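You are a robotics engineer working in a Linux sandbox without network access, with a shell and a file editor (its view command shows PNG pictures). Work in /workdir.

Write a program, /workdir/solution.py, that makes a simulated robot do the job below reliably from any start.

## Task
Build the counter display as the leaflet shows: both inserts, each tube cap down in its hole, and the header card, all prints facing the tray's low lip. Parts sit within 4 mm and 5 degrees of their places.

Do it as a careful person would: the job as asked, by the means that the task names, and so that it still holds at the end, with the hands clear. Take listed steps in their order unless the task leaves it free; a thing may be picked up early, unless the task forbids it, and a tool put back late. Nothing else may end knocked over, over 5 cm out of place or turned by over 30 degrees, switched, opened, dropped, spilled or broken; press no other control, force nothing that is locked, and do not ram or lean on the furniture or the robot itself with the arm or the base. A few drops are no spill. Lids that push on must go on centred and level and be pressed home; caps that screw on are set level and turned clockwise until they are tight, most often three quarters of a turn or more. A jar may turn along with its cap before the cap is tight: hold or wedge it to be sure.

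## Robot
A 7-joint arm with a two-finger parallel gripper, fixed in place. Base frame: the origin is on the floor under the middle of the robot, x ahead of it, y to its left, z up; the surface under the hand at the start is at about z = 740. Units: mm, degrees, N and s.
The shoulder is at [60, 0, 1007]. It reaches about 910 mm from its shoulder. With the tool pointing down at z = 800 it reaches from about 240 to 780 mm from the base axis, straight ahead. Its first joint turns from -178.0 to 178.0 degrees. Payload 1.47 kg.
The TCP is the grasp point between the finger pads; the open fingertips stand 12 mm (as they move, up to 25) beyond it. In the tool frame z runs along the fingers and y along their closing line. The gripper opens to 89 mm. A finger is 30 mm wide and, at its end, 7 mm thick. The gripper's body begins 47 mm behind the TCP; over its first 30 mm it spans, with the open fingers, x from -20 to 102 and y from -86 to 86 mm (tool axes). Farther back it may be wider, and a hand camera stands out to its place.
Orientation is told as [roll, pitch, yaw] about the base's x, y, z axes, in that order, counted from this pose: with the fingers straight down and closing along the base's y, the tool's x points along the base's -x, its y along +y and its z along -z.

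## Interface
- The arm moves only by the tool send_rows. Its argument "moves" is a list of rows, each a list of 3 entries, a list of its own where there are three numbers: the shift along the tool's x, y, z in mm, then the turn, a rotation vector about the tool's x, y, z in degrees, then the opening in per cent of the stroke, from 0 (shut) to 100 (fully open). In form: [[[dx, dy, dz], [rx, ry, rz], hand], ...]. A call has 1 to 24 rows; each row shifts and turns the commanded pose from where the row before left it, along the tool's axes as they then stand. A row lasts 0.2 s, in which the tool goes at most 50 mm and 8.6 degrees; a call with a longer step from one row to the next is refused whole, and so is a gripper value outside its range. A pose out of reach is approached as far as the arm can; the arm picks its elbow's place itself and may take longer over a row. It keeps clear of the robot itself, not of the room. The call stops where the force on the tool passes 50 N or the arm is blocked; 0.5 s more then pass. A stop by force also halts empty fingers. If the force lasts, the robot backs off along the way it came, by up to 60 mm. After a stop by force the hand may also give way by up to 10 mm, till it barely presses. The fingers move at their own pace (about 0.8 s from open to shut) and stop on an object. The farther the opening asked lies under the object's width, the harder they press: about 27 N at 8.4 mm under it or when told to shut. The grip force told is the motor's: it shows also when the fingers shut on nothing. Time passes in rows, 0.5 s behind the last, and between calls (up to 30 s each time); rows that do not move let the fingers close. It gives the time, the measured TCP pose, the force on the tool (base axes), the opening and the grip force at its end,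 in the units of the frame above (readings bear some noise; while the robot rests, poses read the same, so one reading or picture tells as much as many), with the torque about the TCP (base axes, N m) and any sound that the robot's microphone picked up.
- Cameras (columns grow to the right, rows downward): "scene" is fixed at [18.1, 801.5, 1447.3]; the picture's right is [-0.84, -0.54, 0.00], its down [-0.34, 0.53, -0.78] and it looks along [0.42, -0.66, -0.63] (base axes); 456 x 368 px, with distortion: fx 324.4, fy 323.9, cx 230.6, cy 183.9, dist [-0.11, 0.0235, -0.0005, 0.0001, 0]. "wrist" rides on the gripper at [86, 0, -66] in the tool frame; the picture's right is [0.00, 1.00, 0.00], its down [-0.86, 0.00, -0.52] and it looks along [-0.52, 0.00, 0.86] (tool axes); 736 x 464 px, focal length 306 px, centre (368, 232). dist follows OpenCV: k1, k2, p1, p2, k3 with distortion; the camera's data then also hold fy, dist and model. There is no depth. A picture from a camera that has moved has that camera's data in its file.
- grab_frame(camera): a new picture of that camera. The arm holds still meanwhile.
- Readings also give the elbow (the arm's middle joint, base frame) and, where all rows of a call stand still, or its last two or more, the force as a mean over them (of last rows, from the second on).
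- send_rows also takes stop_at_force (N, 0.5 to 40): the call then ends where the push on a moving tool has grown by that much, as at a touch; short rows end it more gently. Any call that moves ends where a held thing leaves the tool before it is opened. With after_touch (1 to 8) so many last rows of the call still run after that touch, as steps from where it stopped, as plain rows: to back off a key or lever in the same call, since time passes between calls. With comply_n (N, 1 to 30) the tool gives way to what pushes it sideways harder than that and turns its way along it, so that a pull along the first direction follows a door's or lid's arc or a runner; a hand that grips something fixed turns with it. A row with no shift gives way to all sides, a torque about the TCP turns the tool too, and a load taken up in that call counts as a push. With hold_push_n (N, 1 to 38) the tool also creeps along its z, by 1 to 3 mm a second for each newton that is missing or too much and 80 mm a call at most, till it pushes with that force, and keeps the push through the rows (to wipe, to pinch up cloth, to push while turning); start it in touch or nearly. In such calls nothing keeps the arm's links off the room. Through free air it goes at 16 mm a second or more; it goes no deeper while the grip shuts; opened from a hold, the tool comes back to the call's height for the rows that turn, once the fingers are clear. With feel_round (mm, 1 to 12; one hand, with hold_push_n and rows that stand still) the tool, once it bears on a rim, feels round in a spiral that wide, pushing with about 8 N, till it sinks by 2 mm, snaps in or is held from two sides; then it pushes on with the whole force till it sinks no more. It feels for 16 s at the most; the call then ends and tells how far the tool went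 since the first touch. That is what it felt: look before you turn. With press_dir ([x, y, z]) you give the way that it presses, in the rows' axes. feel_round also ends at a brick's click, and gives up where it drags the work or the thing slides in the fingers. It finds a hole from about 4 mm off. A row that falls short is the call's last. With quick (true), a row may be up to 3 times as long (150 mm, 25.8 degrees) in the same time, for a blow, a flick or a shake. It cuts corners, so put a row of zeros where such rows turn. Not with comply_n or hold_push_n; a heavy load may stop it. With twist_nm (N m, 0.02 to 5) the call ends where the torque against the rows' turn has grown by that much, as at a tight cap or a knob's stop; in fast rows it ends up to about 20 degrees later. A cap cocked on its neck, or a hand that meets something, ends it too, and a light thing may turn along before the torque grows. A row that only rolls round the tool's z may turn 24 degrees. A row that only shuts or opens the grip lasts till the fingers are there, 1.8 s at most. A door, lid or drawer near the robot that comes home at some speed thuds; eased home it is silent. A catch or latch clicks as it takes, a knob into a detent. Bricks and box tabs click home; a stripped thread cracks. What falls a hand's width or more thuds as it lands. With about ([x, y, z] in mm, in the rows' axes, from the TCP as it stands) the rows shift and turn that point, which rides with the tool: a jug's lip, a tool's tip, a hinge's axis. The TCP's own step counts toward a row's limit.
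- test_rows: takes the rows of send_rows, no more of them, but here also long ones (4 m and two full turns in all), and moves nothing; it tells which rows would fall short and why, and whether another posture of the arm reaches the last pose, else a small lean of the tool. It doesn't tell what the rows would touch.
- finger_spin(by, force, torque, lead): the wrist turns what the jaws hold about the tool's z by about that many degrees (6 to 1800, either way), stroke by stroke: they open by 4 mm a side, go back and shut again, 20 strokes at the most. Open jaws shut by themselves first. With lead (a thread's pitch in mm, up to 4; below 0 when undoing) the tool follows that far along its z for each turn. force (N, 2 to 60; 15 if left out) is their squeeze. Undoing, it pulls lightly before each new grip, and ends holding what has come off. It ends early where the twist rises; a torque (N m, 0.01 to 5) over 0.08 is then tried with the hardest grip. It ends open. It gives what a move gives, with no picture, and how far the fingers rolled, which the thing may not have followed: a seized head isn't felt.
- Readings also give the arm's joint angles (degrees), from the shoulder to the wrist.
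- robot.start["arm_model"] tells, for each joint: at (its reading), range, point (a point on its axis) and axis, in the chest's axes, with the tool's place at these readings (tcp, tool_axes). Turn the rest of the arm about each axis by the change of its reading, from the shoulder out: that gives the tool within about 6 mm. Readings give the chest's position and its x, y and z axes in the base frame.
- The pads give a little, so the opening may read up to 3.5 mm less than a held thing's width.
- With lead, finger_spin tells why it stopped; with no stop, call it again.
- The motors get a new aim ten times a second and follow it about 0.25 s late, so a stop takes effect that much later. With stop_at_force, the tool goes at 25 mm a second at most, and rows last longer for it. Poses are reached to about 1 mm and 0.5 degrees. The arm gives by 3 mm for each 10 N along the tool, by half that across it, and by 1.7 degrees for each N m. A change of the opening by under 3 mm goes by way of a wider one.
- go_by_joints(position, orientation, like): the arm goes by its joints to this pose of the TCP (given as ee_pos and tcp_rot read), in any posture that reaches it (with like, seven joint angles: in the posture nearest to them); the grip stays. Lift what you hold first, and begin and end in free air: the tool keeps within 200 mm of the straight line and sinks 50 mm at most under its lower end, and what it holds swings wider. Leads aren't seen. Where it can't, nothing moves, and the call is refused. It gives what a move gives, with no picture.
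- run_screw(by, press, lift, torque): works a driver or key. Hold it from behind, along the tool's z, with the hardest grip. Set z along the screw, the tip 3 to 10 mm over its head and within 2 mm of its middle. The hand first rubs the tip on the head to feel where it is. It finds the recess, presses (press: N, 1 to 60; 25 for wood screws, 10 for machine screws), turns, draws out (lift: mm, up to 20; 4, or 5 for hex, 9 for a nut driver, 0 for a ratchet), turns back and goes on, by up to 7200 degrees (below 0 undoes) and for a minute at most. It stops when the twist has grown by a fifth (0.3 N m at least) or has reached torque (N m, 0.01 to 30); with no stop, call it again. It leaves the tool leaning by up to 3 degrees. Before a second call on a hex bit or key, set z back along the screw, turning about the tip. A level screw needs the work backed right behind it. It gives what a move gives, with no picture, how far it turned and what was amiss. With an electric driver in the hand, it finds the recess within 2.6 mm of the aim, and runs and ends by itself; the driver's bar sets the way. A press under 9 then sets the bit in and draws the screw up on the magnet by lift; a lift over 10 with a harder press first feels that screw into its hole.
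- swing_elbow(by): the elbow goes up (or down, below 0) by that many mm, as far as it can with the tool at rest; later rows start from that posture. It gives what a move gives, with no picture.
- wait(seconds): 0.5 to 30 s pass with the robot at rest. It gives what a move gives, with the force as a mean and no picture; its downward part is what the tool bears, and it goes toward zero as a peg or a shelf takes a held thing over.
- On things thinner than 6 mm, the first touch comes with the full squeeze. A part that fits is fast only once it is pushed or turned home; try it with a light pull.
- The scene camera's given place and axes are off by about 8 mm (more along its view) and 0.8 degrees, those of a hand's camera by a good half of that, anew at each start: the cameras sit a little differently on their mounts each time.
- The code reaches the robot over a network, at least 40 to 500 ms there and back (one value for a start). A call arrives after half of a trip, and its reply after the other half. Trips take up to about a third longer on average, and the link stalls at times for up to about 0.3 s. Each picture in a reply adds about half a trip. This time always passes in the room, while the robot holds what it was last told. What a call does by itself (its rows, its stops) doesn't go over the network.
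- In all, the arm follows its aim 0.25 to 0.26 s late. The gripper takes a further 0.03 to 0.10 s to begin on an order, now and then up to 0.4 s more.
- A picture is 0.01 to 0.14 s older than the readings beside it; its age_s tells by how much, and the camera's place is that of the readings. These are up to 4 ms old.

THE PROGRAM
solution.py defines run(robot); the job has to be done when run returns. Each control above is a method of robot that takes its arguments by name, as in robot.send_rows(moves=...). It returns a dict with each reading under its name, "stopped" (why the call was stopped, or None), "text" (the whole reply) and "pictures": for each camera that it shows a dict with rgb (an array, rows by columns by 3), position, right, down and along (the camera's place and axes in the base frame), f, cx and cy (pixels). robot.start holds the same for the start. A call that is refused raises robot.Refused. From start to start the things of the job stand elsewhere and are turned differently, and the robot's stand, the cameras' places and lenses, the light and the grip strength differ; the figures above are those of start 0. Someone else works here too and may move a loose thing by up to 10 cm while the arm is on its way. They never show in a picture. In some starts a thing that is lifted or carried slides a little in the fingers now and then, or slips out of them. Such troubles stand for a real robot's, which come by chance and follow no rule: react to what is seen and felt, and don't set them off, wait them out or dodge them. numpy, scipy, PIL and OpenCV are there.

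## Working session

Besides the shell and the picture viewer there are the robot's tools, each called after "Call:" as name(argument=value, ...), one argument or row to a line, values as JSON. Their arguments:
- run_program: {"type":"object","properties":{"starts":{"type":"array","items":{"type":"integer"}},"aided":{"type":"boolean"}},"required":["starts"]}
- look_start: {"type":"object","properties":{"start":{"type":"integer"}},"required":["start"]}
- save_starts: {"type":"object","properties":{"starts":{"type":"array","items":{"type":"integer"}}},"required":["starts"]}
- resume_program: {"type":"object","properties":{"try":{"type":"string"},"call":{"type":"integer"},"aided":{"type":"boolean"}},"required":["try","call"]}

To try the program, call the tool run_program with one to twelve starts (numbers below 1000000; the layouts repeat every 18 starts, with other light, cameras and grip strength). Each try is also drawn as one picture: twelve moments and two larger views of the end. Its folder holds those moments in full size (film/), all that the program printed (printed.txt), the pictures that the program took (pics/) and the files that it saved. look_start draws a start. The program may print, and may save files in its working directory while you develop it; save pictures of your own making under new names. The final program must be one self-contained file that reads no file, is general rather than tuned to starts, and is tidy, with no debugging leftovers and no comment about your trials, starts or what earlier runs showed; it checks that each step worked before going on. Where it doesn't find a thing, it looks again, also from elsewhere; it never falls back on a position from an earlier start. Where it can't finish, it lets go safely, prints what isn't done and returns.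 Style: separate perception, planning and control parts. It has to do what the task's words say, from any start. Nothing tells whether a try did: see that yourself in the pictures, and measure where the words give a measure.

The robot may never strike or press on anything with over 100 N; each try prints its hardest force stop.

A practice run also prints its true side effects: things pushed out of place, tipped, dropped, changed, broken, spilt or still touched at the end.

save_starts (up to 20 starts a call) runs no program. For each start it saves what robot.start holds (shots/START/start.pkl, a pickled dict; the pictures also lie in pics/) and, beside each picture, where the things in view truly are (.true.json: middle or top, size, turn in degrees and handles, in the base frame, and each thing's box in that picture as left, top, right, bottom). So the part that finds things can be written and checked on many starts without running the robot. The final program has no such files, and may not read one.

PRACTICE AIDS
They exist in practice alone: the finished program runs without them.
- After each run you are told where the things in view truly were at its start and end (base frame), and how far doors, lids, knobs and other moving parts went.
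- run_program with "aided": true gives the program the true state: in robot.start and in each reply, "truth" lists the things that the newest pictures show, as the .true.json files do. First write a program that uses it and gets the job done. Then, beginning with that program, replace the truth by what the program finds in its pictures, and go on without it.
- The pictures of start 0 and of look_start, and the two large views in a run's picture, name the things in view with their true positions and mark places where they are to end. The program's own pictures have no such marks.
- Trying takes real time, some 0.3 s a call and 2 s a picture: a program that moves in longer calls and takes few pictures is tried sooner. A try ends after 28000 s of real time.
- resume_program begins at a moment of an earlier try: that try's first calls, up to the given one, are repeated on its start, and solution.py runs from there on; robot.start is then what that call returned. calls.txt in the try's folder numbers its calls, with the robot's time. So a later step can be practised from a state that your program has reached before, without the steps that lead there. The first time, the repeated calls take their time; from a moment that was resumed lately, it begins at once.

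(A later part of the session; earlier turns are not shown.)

```bash
cd /workdir; awk '/^def top_grasp/{p=1} p' dev/src/e_plan.py
```

```text
def top_grasp(thing, side, along, tilt, lean, depth, widths, cost):
    """A grasp over the top of an upright part, across its thickness.

    side: the azimuth of the camera in the part's axes; along: how far toward it the fingers are;
    tilt: within the part's plane; lean: out of it; widths: the part's, before taking, after letting go
    """
    pinch = frame((0, 0, thing.shape.corners[:, 2].max() - depth), side) @ frame((along, 0, 0))
    tool = hand((0, 0, 0), 0, tilt) @ frame((0, 0, -fingertip(widths[0])))
    leaning = pinch @ frame(roll=lean) @ tool
    cost += 0.4 * abs(along) + 1.5 * abs(tilt) + 6 * abs(lean)
    return Grasp(thing.pose @ leaning, inverse(leaning if thing.kind in INSERT_HEIGHTS else pinch @ tool), *widths, cost)


def insert_grasps(insert, firm):
    """Grasps of an insert; the firm ones are upright, near the middle and shallow enough for the tray."""

    def widths(lean):
        width = INSERT_WIDTH + 0.22 * abs(lean)
        return width, width + 17, width + 13

    depth = 17 if insert.kind == "tall insert" else 11
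    if firm:
        return [top_grasp(insert, side, along, 0, 0, depth, widths(0), 0) for side in (0, 180) for along in (0, 20, -20, 40, -40)]
    return [top_grasp(insert, side, along, tilt, lean, 15, widths(lean), 0) for side in (0, 180)
            for along in (0, 30, -30, 60, -60) for tilt in (0, 20, -20, 35, -35) for lean in (0, 6, -6, 12, -12, 18, -18)]


def leading_corner(hold):
    """The held card's lower corner on the camera's side, in the tool's axes; its x points out of the card's end."""
    return hold @ frame(yaw=180 * (hold[0, 0] < 0)) @ frame((CARD_WIDTH / 2, 0, 0))


def tipped(pose, hold, angle):
    """A tool pose turned about the held card's leading corner, so that the other corner rises."""
    corner = leading_corner(hold)
    return pose @ corner @ frame(pitch=angle) @ inverse(corner)


def card_grasp(card, side, along, tilt, lean):
    """A grasp of the card's top. If the hand leans out of the card's plane, the card swings into line as it is lifted."""
    return top_grasp(card, side, along, tilt, lean, 22, (CARD_THICKNESS, 30 + 0.25 * abs(lean) * card.is_fallen_card, 22), 0)


def card_grasps(card):
    """Grasps of the card; those from which the camera sees the near edge from top to bottom come first."""
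    leans = range(-40, 41, 10) if card.is_fallen_card else range(-15, 16, 3)
    grasps = [card_grasp(card, side, along, tilt, lean) for side in (0, 180) for along in (25, 45, 65, 0, -30, -60)
              for tilt in (0, 8, -8, 15, -15, 30, -30, 45, -45) for lean in leans]
    for grasp in grasps:
        corner = leading_corner(grasp.hold)
        sight = corner[:3, 3] - CAMERA_AT
        grasp.cost += 60 * (sight @ corner[:3, 0] > -12 or sight[0] > 0.05 * sight[2])
    return grasps


def crimp_grasps(tube, best_side):
    return [top_grasp(tube, side, 0, tilt, 0, 16, (5, 30, 22), 80 * (side != best_side))
            for side in (0, 180) for tilt in (0, 12, -12)]


def flank_grasp(tube, table, side, tilt, along, lean, cost):
    """A grasp of a lying tube by its flanks, with the fingers' lowest corner just over the table.

    side: 0 puts the camera over the crimp; along: how far from the tube's middle toward the crimp;
    tilt: over the tube's axis; lean: across it
    """
    axis = tube.pose[:3, 2]
    level = frame((*tube.middle[:2], table + 1.5), np.degrees(np.arctan2(axis[1], axis[0])))
    width = 2 * tube_section(TUBE_LENGTH / 2 + along)[0]
    opening = width + (12 if lean else 16)
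    heel = np.copysign(FINGER_HALF_WIDTH, tilt)
    reach = FINGER_HALF_WIDTH * (1 if side == 0 else -1) - heel
    pose = (level @ frame((along, 0, 0), side)
            @ frame((-reach * np.cos(np.radians(tilt)), 0, (opening / 2 + 7) * np.sin(np.radians(abs(lean)))), roll=lean)
            @ hand((0, 0, 0), 0, tilt) @ frame((-heel, 0, -fingertip(width))))
    return Grasp(pose, inverse(pose) @ tube.pose, width, opening, opening + 4, cost, "flanks")


def raising_grasps(tube, table):
    """Grasps from which a lying tube can be stood on its cap: the hand leans over the crimp."""
    return [flank_grasp(tube, table, 0, tilt, along, 0, 1.5 * (27 - tilt) + along)
            for tilt in (27, 21, 15, 9) for along in (2, 12)]


def shifting_grasps(tube, table, leans=(0, 10, -10)):
    """Grasps with which a lying tube can be laid elsewhere; they lean only where the tube is round."""
    return [flank_grasp(tube, table, side, tilt, along, lean, abs(tilt) + abs(along - 2) + 8 * abs(lean))
            for side in (0, 180) for tilt in (0, 15, -15, 30, -30, -45) for along in (2, -15, -30)
            for lean in leans if along == -30 or not lean]


def loose_grasps(tube):
    """Grasps across the axis of a tube, however it rests; upright ones, where the tube is round, come first."""
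    grasps = []
    for yaw, slant in [(0, 0), *itertools.product(range(0, 360, 30), (15, 30, 45, 60))]:
        approach = -frame(yaw=yaw, pitch=slant)[:3, 2]
        if abs(approach @ tube.pose[:3, 2]) > 0.95:
            continue
        for side, height, depth in itertools.product((1, -1), (12, 25, 45, 70, 88), (10, 6)):
            across = side * unit(np.cross(approach, tube.pose[:3, 2]))
            width, widest = (2 * np.linalg.norm(tube_section(height + np.array(both(span))).T * (across @ tube.pose[:3, :2]),
                                                axis=1).max() for span in (10, 25))
            pose = frame(placed(tube.pose, np.array([[0, 0, height]]))[0] + (depth - fingertip(width)) * approach)
            pose[:3, :3] = np.c_[np.cross(across, approach), across, approach]
            hold = inverse(pose) @ tube.pose
            if placed(hold, tube.shape.corners)[:, 2].min() > -40:
                cost = slant + 0.6 * abs(height - 25) + 5 * (10 - depth)
                grasps.append(Grasp(pose, hold, width, widest + 12, widest + 20, cost, "anyhow"))
    return grasps


class Planner:
    """Chooses grasps, places to set things down, and places to look from."""

    def __init__(self, kinematics, eye, things):
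        self.kinematics, self.eye, self.things = kinematics, eye, things
        self.ground, self.brinks = None, []

    def mark_ground(self):
        """Takes the area among the things, as they stand now, as the part of the table that may be used."""
        feet = np.vstack([placed(thing.pose, thing.shape.corners) for thing in self.things])
        self.ground = cv2.convexHull(feet[feet[:, 2] < self.eye.table + 60, :2].astype(np.float32))

    def space(self, width, load=None, hold=None, without=()):
        things = [thing for thing in self.things if thing not in without and thing.rest != "held"]
        return Space(self.kinematics, self.eye.table, things, width, load, hold)

    def outer_end(self, pose):
        """0 where a pose's x axis points away from the robot, else 180."""
        return 0 if pose[:3, 0] @ self.kinematics.outward(pose[:3, 3]) > 0 else 180

    def next_move(self, thing, goals):
        """The first move on a thing's way to one of its goals, or None where there is no way. A card without goals is laid aside."""
        if thing.kind == "card":
            return self._move(thing, thing, card_grasps(thing), goals or self.spots(thing))
        if not thing.is_tube:
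            def direct(insert):
                return self._move(thing, insert, insert_grasps(insert, True), goals)

            return (direct(thing) or self._move(thing, thing, insert_grasps(thing, False), self.spots(thing), direct)
                    or self._move(thing, thing, insert_grasps(thing, False), goals))
        if thing.rest == "askew":
            grasps = crimp_grasps(thing, self.outer_end(thing.pose)) if thing.pose[2, 2] > 0.85 else []
            return self._move(thing, thing, grasps, self.spots(thing)) or self._move(thing, thing, loose_grasps(thing), self.spots(thing))
        side = self.outer_end(goals[0][1].pose)

        def plant(tube):
            return self._move(thing, tube, crimp_grasps(tube, side), goals)

        def stand(tube):
            return self._move(thing, tube, raising_grasps(tube, self.eye.table), self.spots(thing, tube, True), plant)

        def shift(grasps):
            return self._move(thing, thing, grasps, self.spots(thing, standing=not lying), stand if lying else plant)

        lying = thing.rest == "lying"
        if lying:
            return stand(thing) or shift(shifting_grasps(thing, self.eye.table))
        return plant(thing) or shift(crimp_grasps(thing, side)) or shift(loose_grasps(thing))

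    def clearing_move(self, tube, display):
        """The move that lays a tube elsewhere if the parts of the display would leave no room to take it."""
        later = Planner(self.kinematics, self.eye, self.things + display)
        later.ground, table = self.ground, self.eye.table

        def stand(lying):
            return later._move(tube, lying, raising_grasps(lying, table), later.spots(tube, lying, True), enough=1)

        if tube.rest != "lying" or any(later.pick_station(tube, tube, grasp, spare=3)
                                       for grasp in raising_grasps(tube, table) + shifting_grasps(tube, table, [0])):
            return None
        return self._move(tube, tube, shifting_grasps(tube, table), later.spots(tube), stand)

    def redirected(self, move, targets):
        """A move, whose thing is in the hand, with the first of some targets that can be reached; or None."""
        for _, target in targets:
            put = self.put_station(move.thing, target, move.grasp)
            if put is not None:
                return replace(move, target=target, put=put)
        return None

    def resting_places(self, move):
        """Where a held thing can be let go other than in the display, the best first."""
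        if move.thing.kind != "card" or move.origin.is_fallen_card:
            if move.thing.is_tube and move.target.rest in ("upright", "built"):
                yield from self.spots(move.thing, standing=True)
            yield from self.spots(move.thing, move.origin)
        yield 0, move.origin

    def _move(self, real, thing, grasps, targets, onward=None, enough=4):
        """The best of the first few moves that bring a thing to a target from which it can go on."""
        picks = ((grasp, self.pick_station(real, thing, grasp)) for grasp in sorted(grasps, key=lambda grasp: grasp.cost))
        picks = (pick for pick in picks if pick[1] is not None)
        picks = list(itertools.islice(picks, 4 if onward or thing.rest == "lying" else None))
        moves = []
        for extra, target in targets if picks else ():
            own = [Move(real, thing.at(thing.pose), grasp, pick, target, put) for grasp, pick in picks
                   if (put := self.put_station(real, target, grasp)) is not None]
            after = onward(target) if own and onward else None
            if own and (onward is None or after is not None):
                for move in own:
                    move.put.cost += extra + 0.03 * self.kinematics.travel(move.pick.before, move.put.before)
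                    move.put.cost += after.cost if after else 0
                moves.append(min(own, key=lambda move: move.cost))
            if len(moves) >= enough:
                break
        return min(moves, key=lambda move: move.cost, default=None)

    def pick_station(self, real, thing, grasp, spare=0.0):
        if thing.is_fallen_card:
            return self.scooping(real, thing, grasp)
        rise = 34 if thing.kind == "card" else 45 if grasp.style == "top" else 70
        way = -rise * grasp.pose[:3, 2] if grasp.style == "anyhow" else rise * UP
        return self.station(grasp.pose, [way], self.space(grasp.opening + 2 * spare, without=[real]))

    def scooping(self, real, card, grasp):
        """The station at which a fallen card is taken, or None. Beyond the table's edge a finger may go below its top."""
        brinks = sorted(self.brinks, key=lambda brink: depth_in(brink, card.middle))[:1]
        things = [thing for thing in self.things if thing is not real] + brinks
        space = Space(self.kinematics, self.eye.table - 35 * len(brinks), things, grasp.opening)
        lowest = placed(grasp.pose @ grasp.hold, card.shape.corners)[:, 2].min()
        return self.station(grasp.pose, [-60 * grasp.pose[:3, 2], (self.eye.table + 45 - lowest) * UP], space, least=3)

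    def put_station(self, real, target, grasp):
        pose = target.pose @ inverse(grasp.first_hold if target.rest in ("lying", "askew") else grasp.hold)
        if target.rest != "built":
            away = [-55 * pose[:3, 2] + (0, 0, 20)] if grasp.style != "top" and target.rest == "upright" else []
            return self.station(pose, [(0, 0, 45)] + away, self.space(max(grasp.opening, grasp.release), without=[real]))
        space = self.space(grasp.release, without=[real])
        if target.kind == "low insert":
            return self.parting(real, pose, grasp) and self.station(raised(pose, 36), [(0, 0, 30)], space)
        rise = {"card": 66, "tall insert": 52}.get(target.kind, HOLE_DEPTH + 22)
        station = self.station(pose, [(0, 0, rise)], space, least=0.5)
        if station is None or target.kind != "card":
            return station
        entry = self.station(raised(tipped(pose, grasp.hold, CARD_TIP + 1), TRAY_RIM - TRAY_FLOOR), [10 * UP], space)
        return entry and replace(station, cost=station.cost + entry.cost)

    def parting(self, insert, pose, grasp):
        """The station at which the low insert is let go, for the tool pose that would put it in its place; or None.

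        No finger fits between the inserts. The rear one stays over the tall insert, and the low one is
        tipped forward, as far as the arm can reach, to bring its front edge down to the tray's lip.
        """
        tray = next(thing for thing in self.things if thing.kind == "tray")
        edge = tray.pose @ frame((0, INSERT_PLACES[insert.kind] + INSERT_WIDTH / 2, TRAY_FLOOR))
        tips = lattice(both(FINGER_HALF_WIDTH), both(grasp.width / 2), [fingertip(grasp.width)])
        gripped, space = placed(inverse(grasp.hold), tips)[:, 2].min(), self.space(grasp.release, without=[insert])
        lifts = (frame((0, 0, INSERT_HEIGHTS["tall insert"] + 1 - gripped * np.cos(np.radians(tip))), roll=tip)
                 for tip in (16, 12, 8, 4, 0))
        stations = (self.station(edge @ lift @ inverse(edge) @ pose, [(0, 0, 42)], space, least=0.5) for lift in lifts)
        return next(filter(None, stations), None)

    def touch_station(self, point, yaw, opening, onward=(), without=()):
        """The station at which upright fingers touch a point, and can go on from there along some ways; or None."""
        pose = hand(point + fingertip(opening) * UP, yaw)
        station = self.station(raised(pose, 3), [40 * UP, *onward], self.space(opening, without=without))
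        return station and replace(station, pose=pose, opening=opening)

    def pinching(self, tube):
        """The station at which the fingers can close on a built tube's crimp, however that is turned; or None."""
        space = self.space(CRIMP_WIDTH + 6, without=[tube])
        grasps = sorted(crimp_grasps(tube, self.outer_end(tube.pose)), key=lambda grasp: grasp.cost)
        return next(filter(None, (self.station(grasp.pose, [30 * UP], space) for grasp in grasps)), None)

    def freeing(self, part, place):
        """The station from which a part that can't be taken is dragged to where it can be, or into its place; or None."""
        if part.is_tube:
            return self.dragging(part)
        if part.rest != "askew":
            return None
        return CardSlide(self, part).station() if part.kind == "card" else self.easing(part, place)

    def dragging(self, tube):
        """The station from which shut fingers, pressed on a tube, drag it along its way into the open; or None."""
        balls = part_balls(tube)
        outline, boxes = placed(tube.pose, balls[:, :3]), solids([thing for thing in self.things if thing is not tube])
        drags = []
        for way in circle(DRAG, (0, 0, 0), 16):
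            room = (gaps(outline + np.linspace(0, 1, 6)[:, None, None] * way, boxes) - balls[:, 3]).min(1)
            inside = cv2.pointPolygonTest(self.ground, tuple((tube.middle + way)[:2]), True)
            if room.min() > min(room[0], 0) - 2 and inside > 0:
                drags.append((min(room[-1], 25) + 0.2 * min(inside, 60) + 0.1 * abs(way @ tube.pose[:3, 2]), way))
        along = np.degrees(np.arctan2(tube.pose[1, 2], tube.pose[0, 2]))
        stations = (self.touch_station(placed(tube.pose, np.array([[0, 0, height]]))[0] + tube_section(height)[1] * UP,
                                       along + turn, 0, [way], [tube])
                    for _, way in sorted(drags, key=lambda drag: -drag[0]) for height in (35, 12, 65) for turn in (0, 180, 90, -90))
        return next(filter(None, stations), None)

    def easing(self, insert, place):
        """The station from which shut fingers, pressed on an insert that is caught on a rim, slide it off into its place; or None."""
        top = placed(insert.pose, INSERT_HEIGHTS[insert.kind] * UP[None])[0]
        downhill = unit(insert.pose[:3, 2] * (1, 1, 0))
        way = (place[:3, 3] - insert.middle) * (1, 1, 0) + 4 * downhill
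        stations = (self.touch_station(top, heading(insert.pose) + turn, 0, [way], [insert]) for turn in (0, 180, 90, -90))
        return min(filter(None, stations), key=lambda station: station.cost, default=None)

    def station(self, pose, ways, space, least=1.0):
        """The station at a pose if straight lines from it along all the ways are free; the first is the way in."""
        joints = self.kinematics.posture(pose)
        ends = [] if joints is None else [self.kinematics.posture(shifted(pose, way), joints) for way in ways]
        if not ends or any(end is None or self.kinematics.travel(joints, end) > 450 for end in ends):
            return None
        clearance = space.clearance(np.vstack([np.linspace(joints, end, 5) for end in ends]))
        if clearance.min() < least or clearance[4] < 5:
            return None
        stretched, wound = 50 - min(joints[3], ends[0][3]), abs(joints[6]) - 140
        cost = 3 * max(0, 10 - clearance[1:].min()) + 2 * max(0, stretched) + max(0, wound)
        return Station(pose, np.array(ways[-1], float), ends[0], cost)

    def spots(self, real, thing=None, standing=False):
        """Free places on the table for a thing, each with its cost, the best first.

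        A tube that is askew is let go as it is; if on its narrow side, then rolled and a little higher, to topple it.
        The card is let go leaning back, so that it comes to lie with its print up.
        """
        thing = thing or real
        if thing.kind == "card":
            thing = thing.at(frame(thing.middle, heading(thing.pose), roll=-50), "askew")
        on_edge = thing.is_tube and abs(thing.pose[2, 0]) > 0.95
        thing = thing.at(thing.pose @ frame(yaw=22 * on_edge))
        low, high = self.ground.min(0)[0], self.ground.max(0)[0]
        places = lattice(np.arange(low[0], high[0], 25), np.arange(low[1], high[1], 25), [self.eye.table])
        reach = np.linalg.norm((places - self.kinematics.shoulder)[:, :2], axis=1)
        inside = np.array([cv2.pointPolygonTest(self.ground, tuple(place[:2]), True) for place in places])
        usable = (reach > 320) & (reach < 690) & (inside > 25)
        places, reach, inside = places[usable], reach[usable], inside[usable]
        rest = "upright" if standing or thing.kind in INSERT_HEIGHTS else thing.rest
        lowest = placed(thing.pose, thing.shape.corners)[:, 2].min() - 4 - 16 * on_edge if rest == "askew" else self.eye.table
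        lie = frame(yaw=heading(thing.pose)) if rest == "upright" else shifted(thing.pose, -np.r_[thing.middle[:2], lowest])
        boxes = solids([other for other in self.things if other is not real and other.rest != "held"])
        outline = part_balls(thing)[::2]
        spots = []
        for yaw in range(-180, 180, 30):
            turned = frame(yaw=yaw) @ lie
            room = (gaps(places[:, None] + placed(turned, outline[:, :3]), boxes) - outline[:, 3]).min(1)
            cost = (0.12 * np.linalg.norm((places - thing.middle)[:, :2], axis=1) + 0.5 * np.maximum(0, 90 - room)
                    + 0.5 * np.maximum(0, 90 - inside) + 0.3 * np.maximum(0, reach - 600) + 0.05 * abs(yaw) * (not standing))
            spots += [(price, shifted(turned, place)) for price, place in zip(cost[room > 18], places[room > 18])]
        for price, pose in sorted(spots, key=lambda spot: spot[0])[:900]:
            yield price, thing.at(pose, rest)

    def looking(self, camera, yaw, tilt):
        """The tool pose that puts the camera at a point."""
        pose = hand((0, 0, 0), yaw, tilt)
        return shifted(pose, camera - pose[:3, :3] @ CAMERA_AT)

    def survey_poses(self, turn=0.0):
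        """Tool poses, above everything on the table, from which the camera sees all of it."""
        stops = ((45, 350, 0, -31), (42, 520, 0, -40), (10, 500, 0, -40), (-22, 480, 0, -40), (-25, 350, 0, -31),
                 (-10, 230, -80, -31), (10, 370, 0, -31))
        poses = []
        for azimuth, reach, yaw, tilt in stops:
            camera = frame(self.kinematics.shoulder * (1, 1, 0), azimuth + turn) @ (reach, 0, self.eye.table + 435, 1)
            poses.append(self.looking(camera[:3], azimuth + turn + yaw, tilt))
        return poses

    def vantage(self, space, point, distances, yaws, tilts):
        """The first free posture in which the camera has a point ahead, above the fingers in its picture."""
        return self.first_free(space, (self.looking(point - distance * hand((0, 0, 0), yaw, tilt + CAMERA_SLANT - 8)[:3, 2],
                                                    yaw, tilt)
                                       for distance, tilt, yaw in itertools.product(distances, tilts, yaws)))

    def first_free(self, space, poses):
        """The posture for the first of some tool poses that is in easy reach and well clear of everything; or None."""
        for joints in map(self.kinematics.posture, poses):
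            if joints is not None and joints[3] > 40 and space.clearance(joints, TABLE_MARGIN)[0] > TRAVEL_MARGIN + 8:
                return joints
        return None


class CardSlide:
    """The way along which fingers that press on a fallen card slide it till its top hangs over an edge of the table.

    A stop is the x and y of the card's middle and the azimuth of its top. The card only turns with
    the fingers while it goes along, so a large turn takes several legs.
    """

    OPENING, LEG, TURN_PER_MM, ROOM = 66.0, 200.0, 0.28, 12.0

    def __init__(self, planner, card):
        self.planner, self.card, self.table = planner, card, planner.eye.table
        self.start = np.r_[card.middle[:2], np.degrees(np.arctan2(card.pose[1, 2], card.pose[0, 2]))]
        self.boxes = solids([thing for thing in planner.things if thing is not card])
        self.flat = frame(CARD_THICKNESS / 2 * UP, -90) @ card.shape.rests["askew"].pose
        self.points = part_balls(card)[:, :3]

    def station(self):
        """The station for the first leg, or None."""
        between = np.random.default_rng(0).uniform((150, -700, -180), (750, 700, 180), (2500, 3))
        between = [stop for stop in between if self._usable(stop)]
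        for goal in itertools.islice(self._goals(), 4):
            stops = np.array([self.start, goal, *between])
            lengths, turns = np.linalg.norm(stops[:, None, :2] - stops[:, :2], axis=-1), np.abs(wrapped(stops[:, None, 2] - stops[:, 2]))
            costs = (lengths + self.LEG) * (lengths < self.LEG) * (turns < 5 + self.TURN_PER_MM * lengths)
            path = cheapest_path(costs, lambda a, b: self._first_leg(stops[b]) if a == 0 else self._clear(stops[a], stops[b], self.flat))
            if path is not None:
                return self._first_leg(stops[path[1]])
        return None

    def _pose(self, stop):
        return frame((*stop[:2], self.table), stop[2])

    def _room(self, stops, lie):
        return gaps(placed(np.array([self._pose(stop) @ lie for stop in stops]), self.points), self.boxes).min(1)

    def _usable(self, stop):
        middle = np.r_[stop[:2], self.table]
        return (300 < np.linalg.norm((middle - self.planner.kinematics.shoulder)[:2]) < 690
                and all(depth_in(brink, middle) > 50 for brink in self.planner.brinks)
                and self._room([stop], self.flat)[0] > 2 * self.ROOM)

    def _goals(self):
        """The stops at which the card can be taken with the camera on either side, the nearest first."""
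        stops = [np.r_[middle[:2], heading(brink.pose) - 90] for brink in self.planner.brinks
                 for middle in placed(brink.pose, lattice(range(-1000, 1000, 50), [CARD_HEIGHT / 2 - OVERHANG], [0]))]
        for stop in sorted(filter(self._usable, stops), key=lambda stop: np.linalg.norm((stop - self.start)[:2])):
            lying = self.card.at(self._pose(stop) @ self.flat)
            if all(self.planner.scooping(self.card, lying, card_grasp(lying, side, 45, 0, lean)) for side, lean in ((0, 30), (180, -30))):
                yield stop

    def _clear(self, start, end, lie):
        """Whether a card that lies in some way keeps its distance from the things on a leg, or at least gets no closer."""
        room = self._room(np.linspace(start, np.r_[end[:2], start[2] + wrapped(end[2] - start[2])], 12), lie)
        return room.min() > min(room[0] - 2, self.ROOM)

    def _first_leg(self, end):
        """The station from which the card goes to a stop, or None. The fingers press where the table bears it."""
        card, planner, turn = self.card, self.planner, wrapped(end[2] - self.start[2])
        if not self._clear(self.start, end, inverse(self._pose(self.start)) @ card.pose):
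            return None
        points = placed(card.pose, lattice((0, -55, 55), [0], (100, 22, 178))) + CARD_THICKNESS / 2 * UP
        for point, there in zip(points, placed(self._pose(end) @ inverse(self._pose(self.start)), points)):
            if point[2] < max(self.table + 8, points[:, 2].min() + 3) and all(depth_in(brink, spot) > 40 for brink in planner.brinks
                                                                             for spot in (point, there)):
                stations = [planner.touch_station(point, yaw, self.OPENING, [there - point], [card])
                            for yaw in self.start[2] + np.arange(0, 360, 90)
                            if planner.touch_station(there, yaw + turn, self.OPENING, without=[card])]
                if any(stations):
                    return replace(min(filter(None, stations), key=lambda station: abs(station.before[6])), turn=turn)
        return None


@dataclass
class Place:
    """Where a part belongs: its pose in the axes of the part that bears it, and how far it sinks into that one."""
    kind: str
    base: Thing
    offset: np.ndarray
    depth: float
    part: Thing = None
    done: bool = False

    @property
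    def pose(self):
        return self.base.pose @ self.offset

    def goals(self):
        turns = (0, 180) if self.kind in INSERT_HEIGHTS else (0,)
        return [(0, Thing(self.kind, self.pose @ frame(yaw=turn), "built")) for turn in turns]


def display_places(planner, tray, inserts):
    """The places in the leaflet's order. A row is filled from its inner end, so the camera sees the free holes."""
    places = [Place(kind, tray, frame((0, INSERT_PLACES[kind], TRAY_FLOOR)), TRAY_RIM - TRAY_FLOOR) for kind in INSERT_HEIGHTS]
    for kind, colours in TUBE_ROWS.items():
        row = [Place(colour + " tube", inserts[kind], frame((x, 0, INSERT_HEIGHTS[kind] - HOLE_DEPTH)), HOLE_DEPTH)
               for colour, x in zip(colours, HOLE_XS)]
        places += row if planner.outer_end(tray.pose) == 0 else row[::-1]
    return places + [Place("card", tray, frame((0, SLOT_MIDDLE, TRAY_FLOOR)), TRAY_RIM - TRAY_FLOOR)]


def finished_display(planner, tray):
    """The inserts and the tubes as they will stand in the tray."""
    inserts = {kind: Thing(kind, tray.pose @ frame((0, y, TRAY_FLOOR))) for kind, y in INSERT_PLACES.items()}
    return [Thing(place.kind, place.pose, "built") for place in display_places(planner, tray, inserts)[:-1]]
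```

```bash
cd /workdir; cat dev/src/f_control.py dev/src/g_scout.py
```

```text
# ======================================================================================
# Control
# ======================================================================================

TOOL_AT_ZERO = np.diag([-1.0, 1, -1, 1])
ROW_SHIFT, ROW_TURN, ROWS_PER_CALL = 42.0, 7.5, 24
TOUCH = 4.0


class Trouble(Exception):
    """A step did not go as planned."""


class Bump(Trouble):
    """The arm was stopped on a way that was taken to be free."""


class Unfinished(Exception):
    """The job can't go on."""


class Arm:
    """Moves the tool and the fingers, and checks that they get there."""

    def __init__(self, robot):
        self.robot, self.reading = robot, robot.start
        self.aim, self.opening = self.pose, min(self.width, STROKE)

    @property
    def pose(self):
        roll, pitch, yaw = self.reading["tcp_rot"]
        return frame(self.reading["ee_pos"], yaw, pitch, roll) @ TOOL_AT_ZERO

    @property
    def joints(self):
        return np.array(self.reading["joint angles"], float)

    @property
    def width(self):
        return self.reading["width"]

    def rest(self):
        """Lets the arm come to rest, and gives the mean upward force on the tool."""
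        self.reading = self.robot.wait(seconds=0.5)
        return self.reading["wrist_force"][2]

    def picture(self):
        self.rest()
        return self.robot.grab_frame(camera="wrist")["pictures"]["wrist"]

    def grip(self, opening):
        opening = float(np.clip(opening, 0, STROKE))
        if abs(opening - self.opening) > 0.5:
            self.opening = opening
            self._send([self.aim])

    def glide(self, goal):
        """Goes straight to a pose through free air."""
        if not self._send(self._line(goal, ROW_SHIFT / 2)):
            raise Bump("the arm was stopped")

    def probe(self, goal, step=5.0, force=TOUCH):
        """Goes straight and slowly to a pose, or till the tool touches something. Gives the distance left."""
        self._send(self._line(goal, step), stop_at_force=force)
        return apart(self.pose, goal)[0] if self.reading["stopped"] or apart(self.pose, goal)[0] > 5 else 0.0

    def drag(self, way, turn):
        """Goes along a level way, and turns, while the upright fingers press lightly on what is under them."""
        self._send(self._line(shifted(self.aim, way) @ frame(yaw=-turn), 9), hold_push_n=TOUCH)
        self.aim = self.pose

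    def follow(self, kinematics, route):
        """Leads the tool along the way that it takes when the joints go evenly from posture to posture."""
        poses = []
        for start, end in zip(route, route[1:]):
            marks = kinematics.forward(np.linspace(start, end, 13))[0]
            pace = max(max(shift / ROW_SHIFT, turn / ROW_TURN) for shift, turn in map(apart, marks, marks[1:]))
            count = int(12 * pace) + 1
            shares = np.r_[0.3, np.arange(1, count), count - 0.3, count] / count
            poses += list(kinematics.forward(start + shares[:, None] * (end - start))[0])
        if not self._send([*self._line(poses[0], ROW_SHIFT), *poses[1:]]):
            raise Bump("the arm was stopped")
        self.settle(poses[-1], route[-1])

    def settle(self, goal, like=None):
        """Goes by the joints, which is more exact than by rows, to a pose that is near or in wide free air."""
        angles = Rotation.from_matrix((goal @ TOOL_AT_ZERO)[:3, :3]).as_euler("xyz", degrees=True)
        try:
            self.reading = self.robot.go_by_joints(position=goal[:3, 3].tolist(), orientation=angles.tolist(),
                                                   like=(self.joints if like is None else like).tolist())
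        except self.robot.Refused:
            self.glide(goal)
            return
        self.aim = self.pose if self.reading["stopped"] else goal
        if self.reading["stopped"]:
            raise Bump("the arm was stopped")

    def pinpoint(self, goal, mark, within):
        """Settles at a pose till a mark that rides with the tool is within some distances, along its x and y, of its place.

        The distances grow a little with each try. Gives the mean upward force there.
        """
        riding, correction = inverse(goal) @ mark, np.zeros(3)
        for slack in np.linspace(1, 2.2, 13):
            self.settle(shifted(goal, correction))
            force = self.rest()
            error = (mark - self.pose @ riding)[:3, 3]
            if (np.abs(error @ mark[:3, :2]) < np.multiply(within, slack)).all():
                break
            correction += 0.6 * error
        return force

    def _line(self, goal, step):
        twist = twist_between(self.aim, goal)
        count = int(max(np.linalg.norm(twist[:3]) / step, np.linalg.norm(twist[3:]) / ROW_TURN)) + 1
        return [self.aim @ twisted(twist * share / count) for share in range(1, count + 1)]

    def _send(self, poses, **options):
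        """Sends the rows that lead through some poses. Tells whether the tool got to the last."""
        for first in range(0, len(poses), ROWS_PER_CALL):
            part = [self.aim, *poses[first:first + ROWS_PER_CALL]]
            rows = [[step[:3].tolist(), step[3:].tolist(), 100 * self.opening / STROKE]
                    for step in map(twist_between, part, part[1:])]
            self.reading = self.robot.send_rows(moves=rows, **options)
            distance, angle = apart(self.pose, part[-1])
            if self.reading["stopped"] or distance > 8 or angle > 3:
                self.aim = self.pose
                return False
            self.aim = part[-1]
        return True


SURVEY_HEIGHT = 360.0
SEARCH_TURNS = (0, 10, -10, 5)
PLENTY = 70


class Scout:
    """Leads the arm about, looks, and keeps track of where the things are."""

    def __init__(self, robot):
        self.arm = Arm(robot)
        self.eye = Eye(robot.start["pictures"]["wrist"], self.arm.pose)
        self.kinematics = Kinematics(np.add(robot.start["chest position"], robot.start["arm_model"]["point"][0]))
        self.things, self.overview = [], []
        self.planner = Planner(self.kinematics, self.eye, self.things)
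        self.move = None
        self.missed, self.lost, self.doubts = set(), collections.Counter(), []
        self.turns = collections.defaultdict(lambda: itertools.cycle(SEARCH_TURNS))

    def the(self, kind):
        return next(thing for thing in self.things if thing.kind == kind)

    def others(self, thing):
        return [other for other in self.things if other is not thing]

    def display(self):
        """The tray and the parts that are in it."""
        return [self.the("tray"), *[thing for thing in self.things if thing.rest == "built"]]

    # ---------------------------------------------------------------- getting about

    def space(self):
        if self.move is None:
            return self.planner.space(self.arm.opening)
        return self.planner.space(self.arm.width, self.move.thing, self.move.grasp.hold)

    def travel(self, joints):
        route = self.space().route(self.arm.joints, joints)
        if route is None:
            raise Trouble("there is no free way for the arm")
        self.arm.follow(self.kinematics, route)

    def rise(self):
        height = self.eye.table + SURVEY_HEIGHT - self.arm.pose[2, 3]
        if height > 0:
            self.arm.glide(raised(self.arm.aim, height))

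    # ---------------------------------------------------------------- looking

    def look(self):
        """Takes a picture, and notes the things that it shows to be gone from their places."""
        view = View(self.arm.picture(), self.arm.pose, self.eye)
        if self.move is not None:
            self.move.thing.pose = self.arm.pose @ self.move.grasp.hold
        if self.planner.ground is not None:
            self.missed |= {thing for thing in self.things if thing.kind in PARTS and thing not in self.lost
                            and self.eye.misses(view, thing, self.others(thing))}
        return view

    def look_at(self, point, distances, yaws, tilts):
        """A view of a point from the first free one of some sides, counted from straight outward; or None."""
        joints = self.planner.vantage(self.space(), point, distances, self.kinematics.azimuth(point) + np.array(yaws), tilts)
        if joints is None:
            return None
        self.travel(joints)
        return self.look()

    def look_around(self, point, turn=0):
        """Wide views of a point: from above, from both sides and from the robot."""
        views = (self.look_at(point, (350, 400, 300, 460), np.add(yaws, turn), tilts)
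                 for yaws, tilts in (((0, 30, -30), (-23, -10, -35)), ((80, 55, 110), (5, -8, -55)),
                                     ((-80, -55, -110), (5, -8, -55)), ((0, 30, -30), (-55, -45))))
        return [view for view in views if view is not None]

    def survey(self, turn):
        """Views of the whole table from high above it."""
        views = []
        for pose in self.planner.survey_poses(turn):
            if self.planner.ground is None:
                self.arm.settle(pose, self.kinematics.posture(pose))
            elif (joints := self.planner.first_free(self.space(), [raised(pose, up) for up in (0, 40, 80)])) is not None:
                self.travel(joints)
            else:
                continue
            views.append(self.look())
        return views

    # ---------------------------------------------------------------- the first measurements

    def take_stock(self):
        """Finds all parts, if need be from other angles."""
        self.rise()
        for turn in SEARCH_TURNS:
            self.overview = self.survey(turn)
            self.things[:] = stock_of(self.eye, self.overview)
            lacking = PARTS - collections.Counter(thing.kind for thing in self.things)
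            if not lacking:
                self.planner.mark_ground()
                return True
        raise Unfinished("could not find the " + ", the ".join(lacking))

    def touch_table(self):
        """Measures the height of the table with the fingertips."""
        arm = self.arm
        arm.grip(40)
        peg = Thing("pink tube", frame((*self.the("tray").middle[:2], self.eye.table)))
        for _, spot in self.planner.spots(peg, standing=True):
            station = self.planner.touch_station(spot.pose[:3, 3], self.kinematics.azimuth(spot.middle), arm.opening)
            if station is not None:
                self.travel(station.before)
                if arm.probe(raised(station.pose, 12)) or not arm.probe(raised(station.pose, -15), step=2.5, force=3):
                    raise self.blocked(spot)
                change = arm.pose[2, 3] - station.pose[2, 3]
                self.eye.table += change
                for thing in self.things:
                    thing.pose = raised(thing.pose, change)
                arm.glide(raised(station.pose, 50))
                return True
        raise Unfinished("there is no free spot on the table")

    def blocked(self, spot):
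        """Keeps clear, from now on, of a spot where the table was not felt."""
        self.things.append(Thing("obstacle", frame((*spot.middle[:2], self.eye.table))))
        return Bump("the table was not where it was expected")

    def calibrate(self):
        """Fits the camera's mount, the tray and the parts to the overview and to close views, and finds the table's edges."""
        self.find_missed()
        tray, card, views = self.the("tray"), self.the("card"), list(self.overview)
        for yaws, tilts in (((0, 30, -30), (0, -15)), ((90, 70, 50), (-10, -25, 5)), ((-90, -70, -50), (-10, -25, 5)),
                            ((-145, 145, -125, 125), (-10, 5, 20))):
            views.append(self.look_at(tray.middle, (250, 290, 330, 380), yaws, tilts))
        views = masked([view for view in views if view], [thing for thing in self.things if thing.kind in ("leaflet", "card")])
        self.eye.calibrate(views, [thing for thing in self.things if thing.kind in PARTS and thing not in {card, *self.missed}],
                           self.things)
        self.planner.brinks = brinks_of(self.eye, self.overview, self.planner.ground)
        self.find_in(self.overview, card, area_around(card.middle, 20))
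        return tray not in self.missed

    # ---------------------------------------------------------------- keeping track

    def refit(self, view, thing, freedom):
        """Corrects a resting thing's pose by a view. Tells whether the view bears it out."""
        starts = first_guesses(thing)
        fit = (self.eye.steady_fit if freedom is NESTED else self.eye.best_fit)(view, thing, freedom, starts, self.others(thing))
        if fit.share > thing.shape.sure:
            thing.pose = fit.thing.pose
            self.missed.discard(thing)
        return fit.share > thing.shape.sure

    def expect(self, view, thing):
        """Corrects the pose of a loose thing.

        One view is not enough for a thing that is off the table; that has been measured from several sides.
        """
        off_table = thing.rest == "askew" or (thing.is_tube and thing.rest == "upright" and thing.pose[2, 3] > self.eye.table + 8)
        if not off_table and not self.refit(view, thing, resting_freedom(thing)):
            self.doubt(thing)

    def doubt(self, thing):
        """Has a thing sought that a view does not show, unless that was done for this very view and it was there."""
        poses = (thing.pose, self.arm.pose)
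        if not any(all(apart(*pair)[0] < 8 for pair in zip(poses, earlier)) for earlier in self.doubts):
            self.doubts.append(poses)
            self.missed.add(thing)
            raise Trouble(f"the {thing.kind} is not where it was")

    def track_display(self, view, shifts=((0, 0),)):
        """Corrects the display by a view: as a whole, then the tray and the inserts each a little.

        Tells whether the view shows it.
        """
        tray, *built = parts = self.display()
        whole = replace(tray, riders=tuple(part.at(inverse(tray.pose) @ part.pose) for part in built))
        fit = self.eye.steady_fit(view, whole, ON_TABLE, [(x, y, 0, 0, 0, 0) for x, y in shifts],
                                  [thing for thing in self.things if thing not in parts])
        if fit.share < tray.shape.sure and (fit.share < SUPPORTED or fit.count < PLENTY):
            return False
        for part in parts:
            part.pose = fit.thing.pose @ inverse(whole.pose) @ part.pose
        for part in parts:
            if part is tray or part.kind in INSERT_HEIGHTS:
                self.refit(view, part, NESTED)
        self.missed.discard(tray)
        return True

    def expect_display(self, view):
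        if not self.track_display(view):
            self.doubt(self.the("tray"))

    def find(self, thing):
        """Looks for a thing that is not where it was: around that place from several sides, then everywhere."""
        point, turn = np.r_[thing.middle[:2], self.eye.table + 30], next(self.turns[thing])
        views = self.look_around(point, 3 * turn)
        if thing.kind == "tray" and len(self.display()) > 1:
            around = list(itertools.product(range(-100, 101, 20), repeat=2))
            return any(self.track_display(view, around) for view in views)
        if np.linalg.norm(self.the("tray").middle - point) < 200 and thing.kind != "tray":
            any(map(self.track_display, views))
        return (self.find_in(views, thing, area_around(point, 190))
                or self.find_in(self.survey(turn), thing, WORK_AREA))

    def find_in(self, views, thing, area):
        """Tells whether some views show a thing in an area, and if so notes how it rests there.

        A tube whose print can't be seen counts as askew: it has to be laid out in the open first.
        """
        if thing.kind == "card":
            return self.find_card(views, thing, area)
        for found in sightings(self.eye, views, thing.kind, area, self.others(thing), thing.shape.rests):
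            thing.pose, thing.rest = found.pose, found.rest
            if thing.is_tube and thing.rest != "askew" and print_side(views, thing, self.others(thing)) <= 0:
                thing.rest = thing.rest if self.find_print(thing) else "askew"
            return True
        return False

    def find_card(self, views, card, area):
        """Seeks the card in its block, and then where it may have fallen."""
        for found in sightings(self.eye, views, card.kind, area, self.others(card), ["upright"]):
            card.pose, card.rest, self.the("block").pose = found.pose, found.rest, block_of(found).pose
            return True
        for found in sightings(self.eye, masked(views, self.planner.brinks), card.kind, area, self.others(card), ["askew"]):
            card.pose, card.rest = right_way_up(self.eye, views, found, card.pose).pose, found.rest
            return True
        return False

    def find_print(self, tube):
        """Looks at a tube's faces, which are alike from its end, till one tells where the print is."""
        along, others = heading(tube.pose) - self.kinematics.azimuth(tube.middle), self.others(tube)
        for yaw in sorted(wrapped(along + np.array([90, -90, 60, -60, 120, -120])), key=abs):
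            view = self.look_at(tube.middle, (220, 280, 340), [yaw], (20, 35, 10) if tube.rest == "upright" else (-23, -10))
            fit = view and self.eye.fit([view], tube, ON_TABLE, others)
            if fit and fit.share > tube.shape.sure and (side := print_side([view], fit.thing, others)):
                tube.pose = tube.pose @ frame(yaw=180 * (side < 0))
                return True
        return False

    def find_missed(self):
        """Seeks the missed things; those that don't turn up are lost till they are needed."""
        while self.missed:
            thing = min(self.missed, key=self.things.index)
            if self.find(thing):
                del self.lost[thing]
            else:
                self.lost[thing] += 1
            self.missed.discard(thing)
```

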